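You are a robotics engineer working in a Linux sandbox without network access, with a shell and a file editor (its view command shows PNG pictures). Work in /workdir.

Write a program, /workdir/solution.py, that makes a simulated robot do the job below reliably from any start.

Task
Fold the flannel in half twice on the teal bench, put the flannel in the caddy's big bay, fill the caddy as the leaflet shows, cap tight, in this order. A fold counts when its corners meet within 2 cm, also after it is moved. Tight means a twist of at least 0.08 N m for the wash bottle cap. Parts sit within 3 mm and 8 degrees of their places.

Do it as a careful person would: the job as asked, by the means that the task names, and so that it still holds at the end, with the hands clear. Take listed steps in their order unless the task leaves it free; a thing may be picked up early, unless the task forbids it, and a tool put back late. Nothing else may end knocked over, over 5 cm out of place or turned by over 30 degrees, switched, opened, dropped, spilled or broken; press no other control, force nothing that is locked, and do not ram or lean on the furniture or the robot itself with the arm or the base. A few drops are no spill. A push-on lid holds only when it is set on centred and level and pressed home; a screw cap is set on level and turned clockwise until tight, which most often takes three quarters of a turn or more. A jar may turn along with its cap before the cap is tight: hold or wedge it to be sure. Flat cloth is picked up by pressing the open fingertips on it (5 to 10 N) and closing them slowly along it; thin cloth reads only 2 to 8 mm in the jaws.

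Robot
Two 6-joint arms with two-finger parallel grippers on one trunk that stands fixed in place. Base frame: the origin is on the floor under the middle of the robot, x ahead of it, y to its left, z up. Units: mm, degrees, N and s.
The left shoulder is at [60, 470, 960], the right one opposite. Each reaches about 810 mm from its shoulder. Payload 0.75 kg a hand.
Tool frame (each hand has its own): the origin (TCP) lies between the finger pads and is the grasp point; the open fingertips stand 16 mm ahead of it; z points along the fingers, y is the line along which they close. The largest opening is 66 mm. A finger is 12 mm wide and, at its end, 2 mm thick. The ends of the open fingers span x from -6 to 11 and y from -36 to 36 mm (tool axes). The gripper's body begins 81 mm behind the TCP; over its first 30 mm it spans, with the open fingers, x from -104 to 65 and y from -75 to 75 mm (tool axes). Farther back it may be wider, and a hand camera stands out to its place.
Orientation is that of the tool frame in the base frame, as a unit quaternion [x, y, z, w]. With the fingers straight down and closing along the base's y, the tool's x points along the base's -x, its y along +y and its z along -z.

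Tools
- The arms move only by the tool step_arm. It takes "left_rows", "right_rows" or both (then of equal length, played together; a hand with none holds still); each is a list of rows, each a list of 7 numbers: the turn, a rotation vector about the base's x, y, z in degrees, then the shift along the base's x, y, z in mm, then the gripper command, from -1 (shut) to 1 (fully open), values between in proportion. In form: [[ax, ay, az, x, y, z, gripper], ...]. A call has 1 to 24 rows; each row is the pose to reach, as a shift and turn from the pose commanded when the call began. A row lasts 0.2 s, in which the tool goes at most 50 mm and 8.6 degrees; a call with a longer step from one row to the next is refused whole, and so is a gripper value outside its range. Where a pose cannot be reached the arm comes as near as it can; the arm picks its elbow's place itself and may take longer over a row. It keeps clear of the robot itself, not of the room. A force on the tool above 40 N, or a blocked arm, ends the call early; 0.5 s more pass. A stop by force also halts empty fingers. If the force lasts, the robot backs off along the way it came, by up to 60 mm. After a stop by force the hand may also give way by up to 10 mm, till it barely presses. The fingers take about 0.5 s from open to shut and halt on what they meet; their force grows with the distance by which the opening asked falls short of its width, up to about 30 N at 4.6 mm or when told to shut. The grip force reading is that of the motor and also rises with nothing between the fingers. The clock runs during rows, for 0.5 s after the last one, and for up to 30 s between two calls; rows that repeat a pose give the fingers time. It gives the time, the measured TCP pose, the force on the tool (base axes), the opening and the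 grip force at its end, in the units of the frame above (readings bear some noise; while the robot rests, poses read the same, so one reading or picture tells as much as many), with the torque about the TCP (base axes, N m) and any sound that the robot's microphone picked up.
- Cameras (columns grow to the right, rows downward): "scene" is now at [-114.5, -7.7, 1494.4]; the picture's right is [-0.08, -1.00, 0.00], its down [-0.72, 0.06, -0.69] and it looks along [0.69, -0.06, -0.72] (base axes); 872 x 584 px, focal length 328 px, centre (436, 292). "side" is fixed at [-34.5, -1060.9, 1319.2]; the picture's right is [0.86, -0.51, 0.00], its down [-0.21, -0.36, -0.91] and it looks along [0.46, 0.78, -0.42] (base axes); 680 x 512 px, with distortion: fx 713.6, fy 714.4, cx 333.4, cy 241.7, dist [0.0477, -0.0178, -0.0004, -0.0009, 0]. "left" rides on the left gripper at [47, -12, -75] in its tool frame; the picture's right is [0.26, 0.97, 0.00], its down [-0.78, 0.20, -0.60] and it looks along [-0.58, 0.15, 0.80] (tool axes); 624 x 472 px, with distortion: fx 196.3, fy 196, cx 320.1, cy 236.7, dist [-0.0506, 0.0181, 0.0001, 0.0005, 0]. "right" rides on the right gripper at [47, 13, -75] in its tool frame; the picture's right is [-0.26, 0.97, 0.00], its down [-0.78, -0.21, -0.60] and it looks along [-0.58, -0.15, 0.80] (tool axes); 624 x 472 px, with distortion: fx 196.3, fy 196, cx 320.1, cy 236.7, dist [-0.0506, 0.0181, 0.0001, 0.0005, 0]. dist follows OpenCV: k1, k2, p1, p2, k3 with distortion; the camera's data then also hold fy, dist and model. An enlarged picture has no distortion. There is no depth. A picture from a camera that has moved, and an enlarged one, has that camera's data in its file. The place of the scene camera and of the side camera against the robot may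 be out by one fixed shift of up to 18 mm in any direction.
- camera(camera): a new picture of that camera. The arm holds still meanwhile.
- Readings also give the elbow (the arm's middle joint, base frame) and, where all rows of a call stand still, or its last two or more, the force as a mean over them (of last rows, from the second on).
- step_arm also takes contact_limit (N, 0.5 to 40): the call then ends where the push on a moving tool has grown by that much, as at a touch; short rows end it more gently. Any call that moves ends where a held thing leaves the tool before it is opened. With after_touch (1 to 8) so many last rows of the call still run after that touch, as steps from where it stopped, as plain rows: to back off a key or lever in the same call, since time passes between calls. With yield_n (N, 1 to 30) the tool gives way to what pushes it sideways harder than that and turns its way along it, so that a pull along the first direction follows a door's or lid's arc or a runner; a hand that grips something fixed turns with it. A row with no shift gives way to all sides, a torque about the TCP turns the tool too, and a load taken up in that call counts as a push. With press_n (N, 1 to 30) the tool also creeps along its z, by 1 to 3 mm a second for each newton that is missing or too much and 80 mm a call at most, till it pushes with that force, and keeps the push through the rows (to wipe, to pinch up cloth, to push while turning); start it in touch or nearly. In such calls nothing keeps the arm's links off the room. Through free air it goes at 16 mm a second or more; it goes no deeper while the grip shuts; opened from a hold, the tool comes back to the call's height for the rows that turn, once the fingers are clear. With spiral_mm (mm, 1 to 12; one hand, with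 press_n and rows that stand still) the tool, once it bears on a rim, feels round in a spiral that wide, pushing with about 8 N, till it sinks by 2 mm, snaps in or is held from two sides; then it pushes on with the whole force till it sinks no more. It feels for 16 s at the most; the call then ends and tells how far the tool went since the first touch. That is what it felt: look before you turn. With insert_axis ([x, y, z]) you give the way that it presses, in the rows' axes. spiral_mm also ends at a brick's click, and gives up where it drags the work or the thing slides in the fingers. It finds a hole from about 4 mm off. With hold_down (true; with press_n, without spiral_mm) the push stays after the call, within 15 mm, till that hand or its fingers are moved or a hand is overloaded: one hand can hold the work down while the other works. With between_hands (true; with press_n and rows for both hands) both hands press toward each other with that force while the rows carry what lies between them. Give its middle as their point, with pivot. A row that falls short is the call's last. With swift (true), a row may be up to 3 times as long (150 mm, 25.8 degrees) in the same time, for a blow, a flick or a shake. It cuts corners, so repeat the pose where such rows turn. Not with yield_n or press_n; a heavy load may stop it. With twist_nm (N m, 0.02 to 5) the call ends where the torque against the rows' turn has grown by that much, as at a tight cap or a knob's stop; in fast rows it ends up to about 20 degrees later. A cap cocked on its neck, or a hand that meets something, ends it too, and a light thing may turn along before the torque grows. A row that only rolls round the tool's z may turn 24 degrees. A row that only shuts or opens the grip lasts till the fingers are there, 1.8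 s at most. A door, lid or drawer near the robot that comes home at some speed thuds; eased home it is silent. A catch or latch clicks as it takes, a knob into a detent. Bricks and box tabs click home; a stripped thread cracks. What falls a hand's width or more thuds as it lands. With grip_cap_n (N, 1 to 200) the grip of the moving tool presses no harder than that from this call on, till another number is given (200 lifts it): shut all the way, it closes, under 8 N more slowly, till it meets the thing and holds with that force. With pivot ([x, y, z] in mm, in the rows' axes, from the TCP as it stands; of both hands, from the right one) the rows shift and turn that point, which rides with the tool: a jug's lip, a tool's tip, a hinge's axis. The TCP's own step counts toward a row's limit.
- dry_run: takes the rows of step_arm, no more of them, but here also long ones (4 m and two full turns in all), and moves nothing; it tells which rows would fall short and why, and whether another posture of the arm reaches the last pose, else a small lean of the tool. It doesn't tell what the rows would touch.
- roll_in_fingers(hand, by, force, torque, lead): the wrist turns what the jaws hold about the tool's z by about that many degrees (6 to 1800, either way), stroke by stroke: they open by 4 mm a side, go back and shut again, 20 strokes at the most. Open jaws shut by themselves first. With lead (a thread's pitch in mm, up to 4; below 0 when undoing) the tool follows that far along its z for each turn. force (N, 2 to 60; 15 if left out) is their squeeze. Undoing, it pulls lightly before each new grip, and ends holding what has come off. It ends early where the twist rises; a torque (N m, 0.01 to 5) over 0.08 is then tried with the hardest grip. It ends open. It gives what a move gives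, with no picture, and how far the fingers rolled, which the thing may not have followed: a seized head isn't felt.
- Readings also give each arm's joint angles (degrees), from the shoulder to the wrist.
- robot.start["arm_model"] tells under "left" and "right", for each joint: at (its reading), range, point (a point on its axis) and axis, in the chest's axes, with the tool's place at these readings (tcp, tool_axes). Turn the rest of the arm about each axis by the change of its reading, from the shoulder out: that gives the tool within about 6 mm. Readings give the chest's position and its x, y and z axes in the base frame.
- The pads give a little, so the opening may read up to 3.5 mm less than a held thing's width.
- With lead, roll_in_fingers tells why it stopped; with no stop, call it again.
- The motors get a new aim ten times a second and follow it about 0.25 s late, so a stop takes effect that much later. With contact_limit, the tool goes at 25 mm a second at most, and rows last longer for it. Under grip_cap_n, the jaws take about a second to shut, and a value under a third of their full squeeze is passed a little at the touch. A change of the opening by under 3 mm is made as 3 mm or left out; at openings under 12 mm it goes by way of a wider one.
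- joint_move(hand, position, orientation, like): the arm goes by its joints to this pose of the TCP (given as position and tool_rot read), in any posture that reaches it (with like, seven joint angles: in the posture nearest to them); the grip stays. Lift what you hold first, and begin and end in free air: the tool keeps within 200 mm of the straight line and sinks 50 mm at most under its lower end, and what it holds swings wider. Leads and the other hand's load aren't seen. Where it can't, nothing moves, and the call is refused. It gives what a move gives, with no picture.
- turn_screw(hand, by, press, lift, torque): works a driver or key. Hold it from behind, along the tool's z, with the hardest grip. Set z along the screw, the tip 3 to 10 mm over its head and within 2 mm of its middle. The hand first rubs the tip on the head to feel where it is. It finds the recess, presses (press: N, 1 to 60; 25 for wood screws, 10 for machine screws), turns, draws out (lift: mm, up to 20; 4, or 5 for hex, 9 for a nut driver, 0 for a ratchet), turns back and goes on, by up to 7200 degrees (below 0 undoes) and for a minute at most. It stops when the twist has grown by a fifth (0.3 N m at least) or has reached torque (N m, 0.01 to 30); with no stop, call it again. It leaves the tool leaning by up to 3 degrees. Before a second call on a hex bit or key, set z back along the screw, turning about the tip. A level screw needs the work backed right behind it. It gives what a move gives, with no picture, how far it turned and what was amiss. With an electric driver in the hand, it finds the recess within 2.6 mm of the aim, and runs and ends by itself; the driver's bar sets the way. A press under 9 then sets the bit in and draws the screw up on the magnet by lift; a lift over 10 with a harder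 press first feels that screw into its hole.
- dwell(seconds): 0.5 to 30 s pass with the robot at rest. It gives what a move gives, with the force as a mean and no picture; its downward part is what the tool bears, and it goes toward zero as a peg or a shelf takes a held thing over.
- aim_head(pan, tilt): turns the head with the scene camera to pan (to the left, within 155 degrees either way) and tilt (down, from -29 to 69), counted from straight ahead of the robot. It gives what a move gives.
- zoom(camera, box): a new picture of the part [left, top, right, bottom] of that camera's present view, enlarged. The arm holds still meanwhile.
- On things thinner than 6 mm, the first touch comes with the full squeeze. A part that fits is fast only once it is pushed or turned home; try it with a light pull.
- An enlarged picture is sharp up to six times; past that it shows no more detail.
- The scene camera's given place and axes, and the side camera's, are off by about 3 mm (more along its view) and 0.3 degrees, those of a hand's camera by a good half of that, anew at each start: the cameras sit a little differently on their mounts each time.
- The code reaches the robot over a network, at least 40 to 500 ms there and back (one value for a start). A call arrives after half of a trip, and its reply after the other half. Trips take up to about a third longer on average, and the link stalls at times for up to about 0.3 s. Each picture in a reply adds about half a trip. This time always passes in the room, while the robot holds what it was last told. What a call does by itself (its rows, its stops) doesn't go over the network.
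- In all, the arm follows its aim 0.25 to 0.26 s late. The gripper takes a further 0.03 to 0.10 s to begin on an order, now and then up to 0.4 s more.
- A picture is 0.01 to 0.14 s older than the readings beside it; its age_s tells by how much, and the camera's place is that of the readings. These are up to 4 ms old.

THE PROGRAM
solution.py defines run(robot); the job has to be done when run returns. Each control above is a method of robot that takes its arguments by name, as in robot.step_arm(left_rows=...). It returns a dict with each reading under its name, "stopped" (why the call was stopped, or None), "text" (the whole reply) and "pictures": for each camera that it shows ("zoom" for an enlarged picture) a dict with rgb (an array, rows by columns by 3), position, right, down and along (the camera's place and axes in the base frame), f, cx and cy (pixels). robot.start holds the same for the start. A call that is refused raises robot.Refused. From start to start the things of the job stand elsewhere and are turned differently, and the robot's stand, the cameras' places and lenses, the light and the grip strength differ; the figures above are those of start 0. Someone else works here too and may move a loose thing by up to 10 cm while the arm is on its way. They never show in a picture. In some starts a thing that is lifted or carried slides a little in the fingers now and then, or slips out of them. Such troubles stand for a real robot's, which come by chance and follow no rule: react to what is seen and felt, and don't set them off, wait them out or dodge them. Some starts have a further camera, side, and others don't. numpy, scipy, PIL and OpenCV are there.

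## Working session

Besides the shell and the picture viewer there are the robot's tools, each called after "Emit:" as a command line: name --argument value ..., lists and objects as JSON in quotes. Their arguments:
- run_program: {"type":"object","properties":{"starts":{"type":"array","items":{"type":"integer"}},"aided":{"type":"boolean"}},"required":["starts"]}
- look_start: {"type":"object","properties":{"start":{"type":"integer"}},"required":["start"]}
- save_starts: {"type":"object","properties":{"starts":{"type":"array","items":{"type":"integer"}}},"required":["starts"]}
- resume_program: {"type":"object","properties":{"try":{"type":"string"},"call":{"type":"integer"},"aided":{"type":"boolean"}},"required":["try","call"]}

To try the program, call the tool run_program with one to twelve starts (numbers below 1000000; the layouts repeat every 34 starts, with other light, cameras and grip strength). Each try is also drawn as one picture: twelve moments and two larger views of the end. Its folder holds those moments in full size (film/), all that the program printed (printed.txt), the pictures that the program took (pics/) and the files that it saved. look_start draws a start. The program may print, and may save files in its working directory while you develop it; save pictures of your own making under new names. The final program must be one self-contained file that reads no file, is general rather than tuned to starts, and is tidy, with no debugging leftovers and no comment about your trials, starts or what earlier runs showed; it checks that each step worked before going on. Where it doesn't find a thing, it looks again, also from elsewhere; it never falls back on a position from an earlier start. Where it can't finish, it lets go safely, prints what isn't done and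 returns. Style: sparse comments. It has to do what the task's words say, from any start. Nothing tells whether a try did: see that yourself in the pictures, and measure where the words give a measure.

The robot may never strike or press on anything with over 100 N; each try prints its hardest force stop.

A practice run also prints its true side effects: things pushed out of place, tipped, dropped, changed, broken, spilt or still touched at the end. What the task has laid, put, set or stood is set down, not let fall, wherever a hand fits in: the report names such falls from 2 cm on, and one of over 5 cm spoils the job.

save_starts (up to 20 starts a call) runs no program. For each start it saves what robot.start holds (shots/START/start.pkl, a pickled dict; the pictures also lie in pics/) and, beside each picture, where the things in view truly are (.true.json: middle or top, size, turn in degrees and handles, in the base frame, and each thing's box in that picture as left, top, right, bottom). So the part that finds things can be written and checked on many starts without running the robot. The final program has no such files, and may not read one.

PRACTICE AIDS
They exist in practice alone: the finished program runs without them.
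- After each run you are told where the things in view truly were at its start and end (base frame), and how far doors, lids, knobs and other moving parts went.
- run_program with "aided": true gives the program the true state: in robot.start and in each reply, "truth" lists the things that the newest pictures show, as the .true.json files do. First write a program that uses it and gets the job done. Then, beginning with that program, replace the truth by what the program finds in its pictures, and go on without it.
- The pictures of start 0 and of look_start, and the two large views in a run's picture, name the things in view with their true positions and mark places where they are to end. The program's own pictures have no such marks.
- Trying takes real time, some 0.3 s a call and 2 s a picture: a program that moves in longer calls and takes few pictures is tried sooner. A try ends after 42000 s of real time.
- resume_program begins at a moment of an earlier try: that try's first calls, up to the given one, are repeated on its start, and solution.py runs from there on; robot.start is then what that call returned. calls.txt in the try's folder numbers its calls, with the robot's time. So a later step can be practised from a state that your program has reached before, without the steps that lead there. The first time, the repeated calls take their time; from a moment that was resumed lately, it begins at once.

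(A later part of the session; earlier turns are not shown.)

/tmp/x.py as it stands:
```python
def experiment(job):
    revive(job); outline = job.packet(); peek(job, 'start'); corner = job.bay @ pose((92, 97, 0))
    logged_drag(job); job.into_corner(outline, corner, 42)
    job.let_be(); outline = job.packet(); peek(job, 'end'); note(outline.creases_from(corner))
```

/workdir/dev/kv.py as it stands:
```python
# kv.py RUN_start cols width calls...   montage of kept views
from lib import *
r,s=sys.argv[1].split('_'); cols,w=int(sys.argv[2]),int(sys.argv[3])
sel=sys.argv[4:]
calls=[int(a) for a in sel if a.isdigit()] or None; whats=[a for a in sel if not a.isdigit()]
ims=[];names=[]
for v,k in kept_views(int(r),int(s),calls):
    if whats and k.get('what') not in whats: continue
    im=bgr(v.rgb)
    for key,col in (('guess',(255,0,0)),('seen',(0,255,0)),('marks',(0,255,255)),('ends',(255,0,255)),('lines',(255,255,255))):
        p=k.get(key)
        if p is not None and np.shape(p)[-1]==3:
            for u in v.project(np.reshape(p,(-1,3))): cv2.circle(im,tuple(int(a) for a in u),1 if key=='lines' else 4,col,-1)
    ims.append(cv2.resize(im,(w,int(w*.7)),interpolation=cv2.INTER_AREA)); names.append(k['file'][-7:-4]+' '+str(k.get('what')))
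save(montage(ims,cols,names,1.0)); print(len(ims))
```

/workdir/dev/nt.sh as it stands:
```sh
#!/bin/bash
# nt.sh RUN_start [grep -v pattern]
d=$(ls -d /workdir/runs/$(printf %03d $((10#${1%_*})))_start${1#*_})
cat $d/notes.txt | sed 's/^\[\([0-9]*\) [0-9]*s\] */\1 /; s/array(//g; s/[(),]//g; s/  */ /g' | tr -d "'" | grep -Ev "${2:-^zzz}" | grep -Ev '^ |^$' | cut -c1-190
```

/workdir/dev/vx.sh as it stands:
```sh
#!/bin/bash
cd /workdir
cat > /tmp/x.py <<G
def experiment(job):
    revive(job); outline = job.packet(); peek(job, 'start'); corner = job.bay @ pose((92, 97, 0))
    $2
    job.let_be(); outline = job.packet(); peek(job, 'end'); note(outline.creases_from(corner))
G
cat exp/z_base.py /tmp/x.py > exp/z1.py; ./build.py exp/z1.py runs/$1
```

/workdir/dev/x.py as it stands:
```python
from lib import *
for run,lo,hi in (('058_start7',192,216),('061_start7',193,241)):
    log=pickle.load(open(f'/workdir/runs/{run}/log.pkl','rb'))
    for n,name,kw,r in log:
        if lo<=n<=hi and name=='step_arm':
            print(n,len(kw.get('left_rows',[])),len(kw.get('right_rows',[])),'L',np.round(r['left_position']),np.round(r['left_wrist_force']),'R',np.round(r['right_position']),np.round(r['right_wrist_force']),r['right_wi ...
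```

Emit:
resume_program --try "236_start1071" --call 197 --aided true

```text
start 1071: the program ran to its end; ended at 535 s after 27 calls; force stops 0; side effects: none; picture: runs/244_start1071/film.png
truly, at the start (base frame, mm): flannel middle [463.0, 261.0, 741.0], its own corners [[316.0, 427.0, 741.0], [298.0, 126.0, 741.0], [600.0, 101.0, 741.0], [619.0, 403.0, 743.0]], 100% lying open; teal bench top [570.0, 30.0, 740.0], turned -90.0 degrees; caddy's big bay top [501.0, -120.0, 748.0], turned -90.0 degrees; velvet record brush middle [268.0, -326.0, 758.0], turned -71.0 degrees; record wash bottle middle [352.0, -278.0, 780.0], turned 9.0 degrees; record weight middle [452.0, -300.0, 758.0], turned 75.0 degrees; spindle adapter middle [560.0, -448.0, 749.0], turned 130.0 degrees; spindle adapter middle [363.0, -364.0, 749.0], turned 143.0 degrees; stylus brush middle [491.0, -452.0, 760.0], turned 109.0 degrees; wash bottle cap middle [665.0, -250.0, 749.0], turned -16.0 degrees; record care caddy middle [435.0, -120.0, 761.0], turned -90.0 degrees; brush stand middle [545.0, -285.0, 749.0], turned -180.0 degrees
truly, at the end (base frame, mm): flannel middle [528.0, -83.0, 756.0], its own corners [[593.0, -23.0, 771.0], [589.0, -24.0, 756.0], [585.0, -24.0, 750.0], [591.0, -24.0, 749.0]], 23% lying open; teal bench top [570.0, 30.0, 740.0], turned -90.0 degrees; caddy's big bay top [502.0, -120.0, 748.0], turned -90.0 degrees; velvet record brush middle [268.0, -326.0, 758.0], turned -71.0 degrees; record wash bottle middle [352.0, -278.0, 780.0], turned 9.0 degrees; record weight middle [452.0, -300.0, 758.0], turned 75.0 degrees; spindle adapter middle [560.0, -448.0, 749.0], turned 130.0 degrees; spindle adapter middle [363.0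, -364.0, 749.0], turned 143.0 degrees; stylus brush middle [491.0, -452.0, 760.0], turned 109.0 degrees; wash bottle cap middle [665.0, -250.0, 749.0], turned -16.0 degrees; brush stand middle [545.0, -285.0, 749.0], turned -180.0 degrees; record care caddy middle [435.0, -120.0, 761.0], turned -90.0 degrees
```

```bash
cd /workdir && dev/vx.sh 240_start1057/ck_cal.pkl 'logged_drag(job); job.into_corner(outline, corner, 42)'
```

```text
resume at call 31
2568 lines
```

Emit:
resume_program --try "231_start1057" --call 198 --aided true

```text
start 1057: the program ran to its end; ended at 468 s after 27 calls; force stops 0; side effects: none; picture: runs/245_start1057/film.png
truly, at the start (base frame, mm): flannel middle [491.0, 261.0, 741.0], its own corners [[360.0, 440.0, 741.0], [314.0, 141.0, 741.0], [613.0, 89.0, 741.0], [659.0, 388.0, 743.0]], 100% lying open; teal bench top [620.0, 80.0, 740.0], turned -90.0 degrees; caddy's big bay top [551.0, -70.0, 748.0], turned -90.0 degrees; velvet record brush middle [344.0, -290.0, 758.0], turned 174.0 degrees; record wash bottle middle [439.0, -342.0, 780.0], turned -13.0 degrees; record weight middle [504.0, -406.0, 758.0], turned -84.0 degrees; spindle adapter middle [714.0, -255.0, 749.0], turned 42.0 degrees; spindle adapter middle [501.0, -245.0, 749.0], turned -79.0 degrees; stylus brush middle [508.0, -315.0, 760.0], turned -99.0 degrees; wash bottle cap middle [394.0, -219.0, 749.0], turned 13.0 degrees; record care caddy middle [485.0, -70.0, 761.0], turned -90.0 degrees; brush stand middle [595.0, -235.0, 749.0], turned 180.0 degrees
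truly, at the end (base frame, mm): flannel middle [559.0, -40.0, 755.0], its own corners [[631.0, 16.0, 749.0], [611.0, 24.0, 750.0], [607.0, 26.0, 749.0], [617.0, 16.0, 752.0]], 26% lying open; teal bench top [620.0, 80.0, 740.0], turned -90.0 degrees; caddy's big bay top [551.0, -70.0, 748.0], turned -90.0 degrees; velvet record brush middle [344.0, -290.0, 758.0], turned 174.0 degrees; record wash bottle middle [439.0, -342.0, 780.0], turned -13.0 degrees; record weight middle [504.0, -406.0, 758.0], turned -84.0 degrees; spindle adapter middle [714.0, -255.0, 749.0], turned 42.0 degrees; spindle adapter middle [501.0, -245.0, 749.0], turned -79.0 degrees; stylus brush middle [508.0, -315.0, 760.0], turned -99.0 degrees; wash bottle cap middle [394.0, -219.0, 749.0], turned 13.0 degrees; brush stand middle [595.0, -235.0, 749.0], turned 180.0 degrees
```

```bash
cd /workdir/dev && for r in 244_1071 245_1057; do ./nt.sh $r 'settle|follow|press|packet' | cut -c1-160; done; python3 kv.py 244_1071 5 310 on s0 s1 s2 s3 s4 s5 s6 s7 s8 end; cp ../tmp/a.png ../tmp/b.png; python3 kv.py 245_1057 5 310 on s0 s1 s2 s3 s4 s5 s6 s7 s8;  python3 -c "
import cv2,numpy as np
a,b=cv2.imread('../tmp/b.png'),cv2.imread('../tmp/a.png'); cv2.imwrite('../tmp/a.png',np.vstack([a,b]))"
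```

```text
35 PEEK start [[0 -40 19] [-9 -30 1] [-24 -25 4] [-22 -26 7]] top 19.00 max 32
35 knock 147.08 -162.87 -168.11 short 135.07
39 PEEK on [[0 -40 19] [-9 -29 1] [-24 -24 4] [-22 -26 7]] top 19.00 max 33
41 PEEK s0 [[-1 -31 15] [-16 -20 1] [-31 -15 3] [-29 -16 6]] top 19.00 max 36
43 PEEK s1 [[-1 -24 15] [-3 -17 1] [-8 -13 7] [-4 -15 12]] top 28.00 max 16
45 PEEK s2 [[-1 -27 16] [-3 -20 2] [-11 -16 7] [-6 -18 10]] top 24.00 max 17
47 PEEK s3 [[-1 0 24] [-3 -1 2] [-10 -1 3] [-6 -1 9]] top 36.00 max 23
49 PEEK s4 [[1 -1 23] [-5 -1 2] [-12 -1 3] [-8 -1 9]] top 28.00 max 24
51 PEEK s5 [[-1 0 23] [-3 -1 1] [-9 -1 3] [-5 -1 8]] top 30.00 max 22
53 PEEK s6 [[-1 0 23] [-3 -1 1] [-9 -1 2] [-5 -1 8]] top 34.00 max 22
58 PEEK end [[-1 0 23] [-3 -1 1] [-9 -1 2] [-5 -1 8]] top 32.00 max 22
58 [128.08 122.91]
58 END wall 98.95 cpu 2.06
35 PEEK start [[-28 -45 1] [-40 -39 1] [-50 -13 1] [-49 -13 3]] top 31.00 max 39
35 knock 161.21 -153.54 -191.73 short 124.60
39 PEEK on [[-28 -44 1] [-40 -38 1] [-50 -12 1] [-49 -12 3]] top 27.00 max 39
41 PEEK s0 [[-28 -47 1] [-40 -40 1] [-48 -14 1] [-47 -14 3]] top 28.00 max 39
43 PEEK s1 [[-15 -42 1] [-27 -36 1] [-38 -11 1] [-34 -13 2]] top 28.00 max 39
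45 PEEK s2 [[-17 -46 1] [-29 -39 1] [-39 -13 1] [-34 -15 2]] top 28.00 max 40
47 PEEK s3 [[-26 -7 1] [-38 -9 4] [-48 -1 1] [-43 -3 2]] top 36.00 max 23
49 PEEK s4 [[-26 -10 2] [-38 -11 4] [-48 -1 1] [-43 -3 2]] top 29.00 max 24
51 PEEK s5 [[-13 -9 1] [-26 -10 4] [-37 -1 1] [-31 -3 2]] top 29.00 max 25
53 PEEK s6 [[-12 -11 1] [-26 -11 4] [-36 -1 1] [-31 -3 2]] top 34.00 max 26
58 PEEK end [[-12 -11 1] [-26 -11 4] [-36 -1 1] [-32 -3 2]] top 33.00 max 26
58 [164.26 131.8 ]
58 END wall 60.64 cpu 2.10
9
8
```

View /workdir/tmp/a.png

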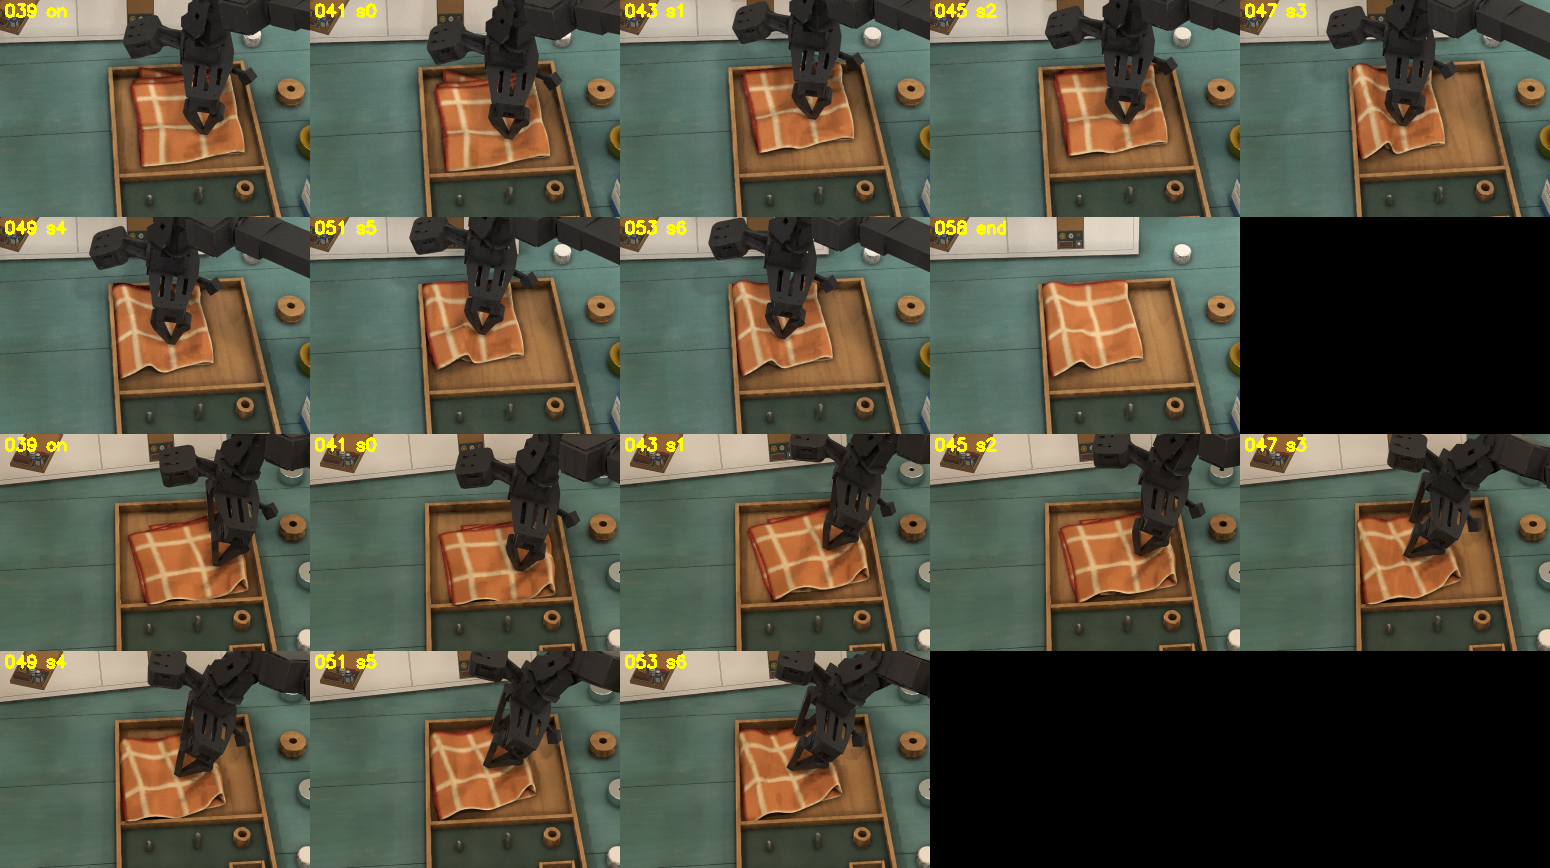

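```bash
cd /workdir; ls; wc -l src/*.py; diff -r src tmp/src_236
```

```text
build.py
dev
exp
mont.py
pics
runs
shots
show.py
solution.py
src
start0
tmp
tools_m.py
   242 src/a_geom.py
   333 src/b_arm.py
   224 src/c_fit.py
   211 src/d_shapes.py
    82 src/e_room.py
    79 src/f_flannel.py
   111 src/m_bench.py
   440 src/p_parts.py
   438 src/q_fold.py
    31 src/y_job.py
     3 src/z_main.py
  2194 total
diff -r src/q_fold.py tmp/src_236/q_fold.py
408c408
<             raised = knocks and strokes < 2 and (local @ vec(1, 1, 0)).max() > 201  # a corner up the walls shows beyond them
---
>             raised = knocks and strokes < 2 and (local @ vec(1, 1, 0)).max() > 203  # a corner up the walls shows beyond them
```

```bash
cd /workdir; cat src/q_fold.py
```

```text
# ---------------------------------------------------------------- folding

# For so many layers: the jaws' opening when they are set on the cloth, their push, down to what opening they push,
# and how far from the left and the right edge they stand.
PINCHES = {1: (38, 6, 0, 20, 14), 2: (50, 18, 21, 24, 27)}
SQUARED = 117  # from the second crease to a wall, when the ends of all layers bear against it


def tip_pose(arm, p, yaw=0.0, width=0.0, lean=10.0, dip=0.0):
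    """The hand turned to the other one, jaws along yaw, its nearer fingertip at p (z from the bench).
    It leans further, and then tips forward, as far as its reach demands."""
    side = np.sign(arm.shoulder[1])
    for total in np.arange(lean, 85):
        over = min(total, max(lean, 35))
        R = rot(np.cross(toward(yaw), UP) * (dip + total - over) * DEG) @ hand_pose(p, yaw - 90 * side, over)[:3, :3]
        T = pose(p + UP * (BENCH + 6 * np.sin(over * DEG)), R) @ pose((-4, side * width / 2, -TIP))
        if arm.stretch(T) < -8:
            break
    return T


def level_pose(arm, p, facing, lean=0.0, lean_to=None, dip=0.0, width=0.0):
    """The middle between the fingertips at p (z from the bench), or with a width the right one, which dips under the other.
    The hand leans further if its reach demands."""
    for lean in np.arange(lean, 60, 0.5):
        R = rot(toward(facing) * dip * DEG) @ hand_pose(p, facing, lean, lean_to)[:3, :3]
        T = pose(p + UP * (BENCH + 6 * np.sin(lean * DEG)), R) @ pose((-4, width / 2, -TIP))
        if arm.stretch(T) < -10:
            break
    return T


def above(p, height):
    return np.asarray(p) * (1, 1, 0) + height * UP


class Folding(Parts):
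    """Folds the flannel with both hands beside the caddy, and brings it into the bay."""

    def flannel(self):
        """With the hands out of the way: the outline of the flannel on the bench."""
        self.park_both()
        low, high = self.caddy[:3, 3] + vec(-240, 60, 0), self.caddy[:3, 3] + vec(260, 700, 0)
        view = self.scene(box_corners(low, high))
        view.hide(apply(self.caddy, box_corners((-165, -103, 0), (165, 103, RIM))), 2)
        view.hide(apply(self.leaflet, PAGE * (1, 1, 0.94) + 18 * UP), 0)
        points = flannel_points(view, low, high, 2)
        if len(points) < 8000:
            raise Trouble("the flannel was not found")
        outline = Outline(points if len(points) > 70000 else flannel_points(view, low, high, 5))
        note('outline', outline.corners[:, :2].round().tolist(), 2 * outline.half[:2], outline.yaw); cloth_note(self, view, 'flannel', seen=outline.corners)  #dev
        return outline

    # Hands on the cloth

    def poses(self, points, yaw=0.0, leans=(26, 38), **shape):
        """Poses for the hands at these points. Close together they lean apart."""
        poses = {arm: tip_pose(arm, p, yaw, **shape) for arm, p in points.items()}
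        if len(points) == 2 and norm(points[self.left] - points[self.right]) < 200:
            left, right = leans
            poses[self.right] = tip_pose(self.right, points[self.right], yaw, lean=right, **shape)
            lean = np.degrees(np.arcsin(poses[self.right][:3, 2] @ toward(yaw + 90)))
            poses[self.left] = tip_pose(self.left, points[self.left], yaw, lean=left + max(right - lean, -6), **shape)
        return poses

    def move(self, stops, speed, yaw=0.0, trim=False, arms=None, **shape):
        poses = [self.poses(points, yaw, **shape) for points in stops]
        go({arm: [P[arm] for P in poses] for arm in arms or stops[0]}, speed=speed, width=shape.get("width"), trim=trim)

    def hover(self, points, yaw=0.0, **shape):
        for arm, T in self.poses(points, yaw, **shape).items():
            self.travel(T, arm=arm, width=shape.get("width", 0))

    def press(self, arms, drop, force, tries=5):
        """Lowers the hands by drop and presses down with about this force, until they are raised again."""
        free = {arm: np.clip(arm.value("wrist_force")[2], 1.5, 6) for arm in arms}
        more = dict.fromkeys(arms, force)
        for lower in [drop] + [0] * (tries - 1):
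            for arm in more:
                arm.push += more[arm]
            if lower:
                go({arm: [shifted(arm.aim, -UP * lower)] for arm in more}, speed=30)
            else:
                play({arm: ([arm.holding(arm.goal)], arm.grip) for arm in more})
            short = {arm: force + free[arm] - arm.value("wrist_force")[2] for arm in more}
            note('  press', [(a.side, '%.1f push %.1f f %.1f' % (tip_height(a), a.push, force - short[a]), a.value('wrist_force')[:2]) for a in more])  #dev
            more = {arm: max(min(short[arm], force), (580 / norm((arm.aim[:3, 3] - arm.shoulder)[:2])) ** 2)
                    for arm in more if short[arm] > force / 5}
            if not more:
                break

    def tow(self, arm, spot, shift):
        """Pulls the flannel along by a spot near its leading edge, under the shut fingertips."""
        T = hand_pose(above(spot, BENCH + 2), heading(shift), 20) @ pose((-4, 0, -TIP))
        self.travel(shifted(T, 40 * UP), arm=arm, width=0)
        arm.go(shifted(T, 10 * UP), speed=80)
        self.press([arm], 10, 8)
        arm.go(shifted(arm.aim, shift), speed=40)
        note('  towed', shift, arm.value('wrist_force'), tip_height(arm))  #dev
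        arm.go(shifted(arm.aim, 50 * UP), speed=80)

    def slide(self, outline, end, spots, **shape):
        """Drags the flannel to this pose under the shut fingertips, set on these spots of it, without swinging it out."""
        def least(T):
            return apply(T, SQUARE * outline.half).min(0) * vec(1, 1, 0)

        def at(T, height):
            return {arm: above(apply(T, spot), height) for arm, spot in spots.items()}

        change = gap(end, outline.T)
        bound = np.minimum(least(outline.T), least(end))
        path = [nudged(outline.T, change * s) for s in np.linspace(0, 1, int(norm(change * vec(1, 1, 0, 0, 0, 190)) / 25) + 2)]
        path = [shifted(T, np.maximum(bound - least(T), 0)) for T in path]
        self.hover(at(path[0], 40), **shape)
        self.move([at(path[0], 12)], 80, **shape)
        self.press(spots, 11, 5)
        self.move([at(T, 1) for T in path[1:]], 70, **shape)
        note('  slid', [(a.side, a.value('wrist_force')) for a in spots])  #dev
        self.move([at(path[-1], 50)], 80, **shape)

    def gather(self, arms, force, width=0):
        """Shuts the pressing fingers slowly. From this width on they only brush the cloth."""
        for _ in range(4):
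            try:
                set_widths(arms, width, int((arms[0].width - width) / 8) + 1)
                break
            except Stopped:
                if max(arm.width for arm in arms) < width + 5:
                    break
                for arm in arms:
                    arm.grip = arm.grip_for(arm.width)
                self.press(arms, 0, force)
        if width:
            cloth_note(self, self.scene(widened(self.left.aim[None, :3, 3], 160)), 'gathered')  #dev
            for arm in arms:
                arm.push = 0.0
            with suppress(Stopped):
                go({arm: [shifted(arm.T, UP)] for arm in arms}, speed=30)
            note('  raised', [round(tip_height(a), 1) for a in arms], [round(a.value('wrist_force')[2]) for a in arms])  #dev
        for _ in range(2):
            with suppress(Stopped):
                return set_widths(arms, 0, int(arms[0].width / 8) + 1)

    # The folds

    def pinch_middle(self, outline, layers):
        """Pinches up a ridge across the flannel's middle, with all its layers. Returns the two points that are held,
        or None if the flannel is no longer where the outline has it."""
        yaw, ahead, missing = outline.yaw, toward(outline.yaw), self.hands
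        local = apply(inv(outline.T), outline.points)
        across = local[np.abs(local[:, 0]) < 22, 1]
        width, force, ridge, left, right = PINCHES[layers]
        spots = [(0, y, 1.5 * layers) for y in (across.max() - left, across.min() + right)]
        points = dict(zip(self.hands, apply(outline.T, spots)))

        def at(height):
            return {arm: above(p - ahead * width / 2, height) for arm, p in points.items()}

        def holds(arm):
            note('  ridge', arm.side, arm.width)  #dev
            return 2.5 < arm.width < 8.7 if layers > 1 and arm is self.left else 1.1 < arm.width < 12

        self.hover(at(35), yaw, width=width)
        for attempt in range(4):
            self.move([at(20)], 50, yaw, True, missing, width=width)
            for arm in missing:
                view = arm.look(widened(points[arm][None], 40))
                seen = line_near(view, points[arm], ahead, 18)
                note('  line', arm.side, seen if seen is None else (seen - points[arm]) @ ahead); keep_view(view, what='line', seen=seen)  #dev
                if seen is None and not (attempt or outline.steady):
                    return None
                points[arm] = points[arm] if seen is None else seen
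            self.move([at(10)], 40, yaw, True, missing, width=width)
            self.press(missing, 9, force + attempt)
            note('  tips', [(a.side, apply(a.T, (4, 0, TIP)) - points[a]) for a in missing])  #dev
            self.gather(missing, force, ridge)
            cloth_note(self, self.scene(widened(outline.corners, 40)), 'pinched')  #dev
            missing = [arm for arm in missing if not holds(arm)]
            if not missing:
                return points
            set_widths(missing, width, 2)
        raise Trouble("the flannel could not be pinched up")

    def fold(self, outline, layers):
        """Lifts the flannel by its middle line till both halves hang, and lays it down away from the robot."""
        points = self.pinch_middle(outline, layers)
        if not points:
            return
        apart = norm(points[self.left] - points[self.right])
        x, y = self.place[0], self.place[1] + 32
        x = min(x + 80, self.right.shoulder[0] + np.sqrt(700 ** 2 - (y - self.right.shoulder[1]) ** 2))

        def at(back, height):
            return {self.left: vec(x - back, y + apart, height), self.right: vec(x - back, y, height)}

        self.move([{arm: above(p, height) for arm, p in points.items()} for height in (60, 160)], 80, outline.yaw)
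        cloth_note(self, self.scene(widened(outline.corners, 40)), 'lifted')  #dev
        self.move([at(168, 155)], 80)
        checkpoint(self, 'hung%d' % layers)  #dev
        self.move([at(153, 138), at(103, 108), at(55, 64), at(14, 18), at(0, 3 + 3 * layers)], 80)
        set_widths(self.hands, 28, 2)
        self.move([at(-6, 35), at(0, 70)], 60, width=28)
        checkpoint(self, 'fold%d' % layers)  #dev

    @property
    def place(self):
        """Where the middle of the flannel's right edge is to lie for a fold: beside the caddy, as near as the bench allows."""
        return vec(max(self.caddy[0, 3] - 55, 380), self.caddy[1, 3] + 125, 0)

    def right_reach(self, p):
        return norm((p - self.right.shoulder)[:2])

    def next_move(self, outline, layers):
        """Folds the flannel if it lies right for that, or else draws it there. Halved, it has to lie lengthwise."""
        half, crosswise = HALF / layers, layers > 1 and outline.half[0] < outline.half[1]
        end = flat_pose(self.place[0], self.place[1] + half, -92 * crosswise)
        back = np.clip(305 - min(end[0, 3], outline.T[0, 3] + 99 * crosswise), -110, 0)
        spots = [(back, 120, 0), (back, -125, 0)] if layers == 1 else [(115, 20, 0), (back, -10, 0)]
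        spots = dict(zip(self.hands, apply(flat_pose(0, 0, 90 * crosswise, 0), spots)))
        room = outline.corners[1:3, 1].min() - self.place[1] + 5
        pinch = apply(outline.T, (0, -half, 0))
        if self.right_reach(apply(outline.T, spots[self.right])) > 705 and room > 15:
            self.tow(self.left, apply(outline.T, (np.clip(6 * outline.yaw, -50, 90), 22 - outline.half[1], 0)), toward(-90) * room)
        elif crosswise or abs(outline.yaw) > 10 or pinch[0] < 345 or self.right_reach(pinch) > max(self.right_reach(self.place) + 12, 640):
            self.slide(outline, end, spots)
        else:
            checkpoint(self, 'placed%d' % layers)  #dev
            self.fold(outline, layers)

    def fold_twice(self):
        """Looks at the flannel before each move, and goes by the size that it has."""
        corners = 0
        for _ in range(14):
            outline = self.flannel()
            outline.steady, corners = norm(outline.corners - corners) < 12, outline.corners.copy()
            try:
                if outline.measures(HALF, HALF, 36):
                    return self.square_up()
                if outline.measures(2 * HALF, 2 * HALF + 8, 30):
                    outline.complete()
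                    self.next_move(outline, 1)
                elif outline.measures(HALF, 2 * HALF, 32):
                    self.next_move(outline, 2)
                else:
                    raise Trouble("the flannel does not lie flat and square")
            except Stopped:
                self.let_be()
        raise Trouble("the flannel could not be folded")

    # The folded packet

    @property
    def bay(self):
        return self.caddy @ pose(above(BAY, 0))

    def packet(self):
        """With the hands out of the way: the outline of the folded flannel, in the bay or beside it."""
        self.park_both()
        low, high = self.bay[:3, 3] + vec(-300, -115, 0), self.bay[:3, 3] + vec(135, 450, 0)
        view = self.scene(box_corners(low, high))
        points = flannel_points(view, low, high, 12, 0.65)
        if len(points) < 8000:
            raise Trouble("the flannel was not found")
        outline, red = Outline(points), view.pick(redness(view), view.project(points + 12 * UP))
        view.hide(np.r_[points[::40], points[::40] + 30 * UP], 8)
        self.follow_caddy(view)
        if outline.T[1, 3] > self.bay[1, 3] + 97:
            outline.turn_to_hems(red)
        note('packet', apply(inv(self.bay), outline.corners)[:, :2].round().tolist(), 2 * outline.half[:2], outline.yaw, 45.0); cloth_note(self, view, 'packet', seen=outline.corners)  #dev
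        return outline

    def line_up(self, outline, end, within):
        """Slides and turns the packet toward end, by about a quarter turn at the most. False if it lies there."""
        miss = gap(end, outline.T)[[0, 1, 5]] / (1, 1, DEG)
        if (np.abs(miss) < within).all():
            return False
        turn = miss[2] * (1.11 if abs(miss[2]) < 108 else 0.6)
        way, aside = toward(80 - turn / 2 - outline.yaw), toward(90 - outline.yaw)
        left, right = (size * way / np.abs(way).max() for size in (51, -43))
        right = right + aside * max(self.caddy[1, 3] + 150 - apply(outline.T, right)[1], 0)
        self.slide(outline, flat_pose(*end[:2, 3], outline.yaw + turn), {self.left: left, self.right: right}, leans=(36, 33))
        return True

    def set_on(self, arm, T, width, force=6):
        """Sets the fingertips down from above, and presses."""
        self.travel(shifted(T, 50 * UP), arm=arm, width=width)
        arm.go(shifted(T, 17 * UP), speed=80, trim=True)
        self.press([arm], 17, force, force - 1)

    def knock_up(self, outline, wall):
        """The left hand holds the packet by its second crease. In turns, the right fingertips push its open side in,
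        and both take it along till the ends of all layers stand against the wall."""
        left, right = self.hands
        start = outline.folded_corner()
        side = apply(inv(start), outline.points)[:, 0].max()
        narrow, along = min(124, side - 40), apply(inv(wall) @ start, (120, 0, 0))[0]
        near, away = (wall @ flat_pose(along, -length, 4, 0) @ pose((-120, 0, 0)) for length in (SQUARED, SQUARED + 42))
        stops = [(start, narrow), (start, narrow + 10), (near, narrow + 8), (away, narrow + 8)]
        stops += [(away, narrow - 2), (away, narrow + 8), (near, narrow + 6)]

        def hold(T):
            return level_pose(left, above(apply(T, (84, 38, 0)), 3), heading(T[:3, 1]) + 6, 28)

        def finger(T, width, height=0):
            p = np.minimum(apply(inv(wall) @ T, (width + 3, 112, 0)), (np.inf, -28, 0))
            return tip_pose(right, above(apply(wall, p), height), lean=25, dip=10)

        note('  knock', side, *(inv(wall) @ start)[:2, 3])  #dev
        self.set_on(left, hold(start), 66)
        self.set_on(right, finger(start, side + 10), 0, 2)
        go({left: [hold(T) for T, _ in stops], right: [finger(*stop) for stop in stops]}, speed=30)
        cloth_note(self, self.scene(widened(outline.corners, 90)), 'sided')  #dev
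        right.go(finger(near, narrow + 32, 4), finger(near, narrow + 46, 50), speed=50)

    def square_up(self):
        """Brings the packet's corners together on the bench, against the caddy's wall."""
        knocks = 0
        for _ in range(9):
            outline = self.packet()
            wall = self.caddy @ flat_pose(0, 103, 180, 0)
            if knocks and outline.creases_from(wall)[1] < 143 + 5 * knocks:
                note('squared', outline.creases_from(wall)[1]); checkpoint(self, 'squared')  #dev
                return
            with suppress(Stopped):
                if not self.line_up(outline, flat_pose(max(wall[0, 3] - 60, 400), wall[1, 3] + 106, 180), (25, 40, 15)):
                    checkpoint(self, 'turned')  #dev
                    self.knock_up(outline, wall)
                    knocks += 1
            self.let_be()
        raise Trouble("the flannel's corners could not be brought together")

    # Into the bay

    def scoop(self, outline):
        """One finger goes under the second crease, nearly flat, and the other one closes on it. The packet is hauled if they hold it."""
        arm = self.right if self.right_reach(outline.T[:3, 3]) < 718 else self.left
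        crease = outline.folded_corner(0)

        def at(inward, height, width):
            p = above(apply(crease, (68, inward, 0)), height)
            return level_pose(arm, p, outline.yaw, 6, outline.yaw + 5, 30, width)

        stops = (4, 0, OPEN), (20, 8, 36), (24, 10, 0)
        self.set_on(arm, at(-14, 0, OPEN), OPEN)
        arm.go(at(*stops[0]), speed=30)
        arm.push = 0.0
        for leg in zip(stops, stops[1:]):
            way = np.linspace(*leg, 7)[1:]
            arm.follow([at(*stop) for stop in way], width=way[:, 2])
        note('  bite', arm.width)  #dev
        arm.go(at(50, 50, 0), speed=50)
        note('  crease', arm.width); cloth_note(self, self.scene(widened(outline.corners, 60)), 'scooped')  #dev
        if arm.width > 1.2:
            self.haul(arm)

    def haul(self, arm):
        """Draws the packet over the wall by its raised crease, and lays that down in the bay."""
        for stops in (((-45, 150, 88, 15), (-15, 125, 90, 5), (8, 95, 90, -5), (8, 50, 75, 0)), ((3, 0, 60, 0), (-4, -46, 25, 0), (-4, -60, 12, 0))):
            points = [above(apply(self.bay, (x, y, 0)), height) for x, y, height, _ in stops]
            arm.go(*(level_pose(arm, p, stop[3], 15, arm.bearing(p)) for p, stop in zip(points, stops)), speed=60)
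            cloth_note(self, self.scene(widened(points[-1][None] + vec(0, 50, BENCH - 30), 150)), 'hauled')  #dev
        arm.set_width(28, 2)
        arm.go(shifted(arm.aim, 60 * UP), speed=60)

    def drag(self, poses, spot, width):
        """Drags the packet over the bay's floor through these poses, under the open right fingertips set on this spot of it."""
        arm = self.right
        first, *way = (level_pose(arm, above(apply(T, spot), BAY[2] + 3), heading(T[:3, 1]) - 12) for T in poses)
        self.set_on(arm, first, width)
        arm.go(*way, speed=40)
        cloth_note(self, self.scene(widened(arm.aim[None, :3, 3], 140)), 'dragged')  #dev
        arm.go(shifted(arm.aim, 50 * UP), speed=60)

    def into_corner(self, outline, corner, row):
        """Squares the packet in the bay's corner, held this far from its second crease: by turns its open side and its ends.
        The ends come first if a lower layer shows that falls short of the others."""
        start = outline.folded_corner()
        side, ends, _ = apply(inv(start), outline.points).T
        free, short = ends.max() + 14, ends[side > side[ends > 70].max() - 8].max()
        stops = [(172, free, 0)]
        if short < 124:
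            stops += [(168, max(short - 16, 95), 2), (168, free, 0)]
        stops += [(132, free, -2), (146, free, -1), (146, 111, 2), (146, 132, 0), (128, 132, -2), (137, SQUARED, 1)]
        note('  knock', free - 14, *(inv(corner) @ start)[:2, 3], 'short', short)  #dev
        self.drag([start] + [corner @ flat_pose(-x, -y, turn, 0) for x, y, turn in stops], (78, row, 0), 66)

    def stroke_down(self, corner, aside):
        """So far from the far wall, the nearer hand strokes the packet's corners down, and any ruck away from them."""
        arm = self.left if corner[1, 3] > -10 else self.right
        points = [above(apply(corner, (-aside, -y, 0)), BAY[2] + z) for y, z in ((3, 45), (3, 34), (4, 16), (13, 11), (22, 7))]
        first, second, *way = (level_pose(arm, p, arm.bearing(p), 10) for p in points)
        self.travel(first, arm=arm, width=0)
        arm.go(second, speed=40, trim=True)
        arm.go(*way, speed=40, trim=True)
        self.press([arm], 5, 2, 1)
        note('  stroked', arm.side, 180 - tilt_of(arm.T), apply(inv(corner) @ arm.T, (4, 0, TIP)) - (0, 0, BAY[2]))  #dev
        arm.go(shifted(arm.aim, 50 * UP), speed=60)

    def stow(self):
        """Turns the packet's second crease toward the caddy, brings the packet over the wall and squares it in the bay."""
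        scoops, knocks, strokes, squared = 0, 0, 0, False
        for _ in range(22):
            outline = self.packet()
            corner, local = self.bay @ pose((92, 97, 0)), apply(inv(self.bay), outline.points)
            middle, (low, high), over = local.mean(0), np.percentile(local, (1, 99), axis=0), local[local[:, 1] < 85]
            inside = -97 < low[0] < -25 and -99 < low[1] and high[1] < 101
            squared = inside and knocks and (squared or (outline.creases_from(corner) < (147 + 3 * knocks, 129 + 2 * knocks)).all())
            raised = knocks and strokes < 2 and (local @ vec(1, 1, 0)).max() > 201  # a corner up the walls shows beyond them
            note('  top corner', (local @ vec(1, 1, 0)).max(), squared)  #dev
            if squared and not raised:
                note('stowed', outline.creases_from(corner), low, high); checkpoint(self, 'stowed')  #dev
                return
            with suppress(Stopped):
                if raised:
                    strokes += 1
                    self.stroke_down(corner, 19 - 4 * strokes)
                elif inside:
                    checkpoint(self, 'inside')  #dev
                    self.into_corner(outline, corner, 42 + 16 * (knocks % 2))
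                    knocks += 1
                elif len(over) > 1500:
                    self.drag([self.bay @ pose(middle), self.bay], over.mean(0) - middle, 30)
                elif scoops > 4:
                    break
                elif not self.line_up(outline, flat_pose(max(self.caddy[0, 3] - 85, 350), self.caddy[1, 3] + 228, 32), (18, 12, 12)):
                    checkpoint(self, 'beside')  #dev
                    scoops += 1
                    self.scoop(outline)
            self.let_be()
        raise Trouble("the flannel could not be brought into the bay")

    def let_be(self):
        """Opens the hands that pinch the flannel, close over it, and raises them."""
        for arm in self.hands:
            if arm.width < 20 and arm.aim[2, 3] < BENCH + 130:
                arm.go(shifted(arm.aim, UP * min(BENCH + 42 - arm.aim[2, 3], 0)), speed=50)
                arm.set_width(46, 2)
            self.rise(arm, 80)
```

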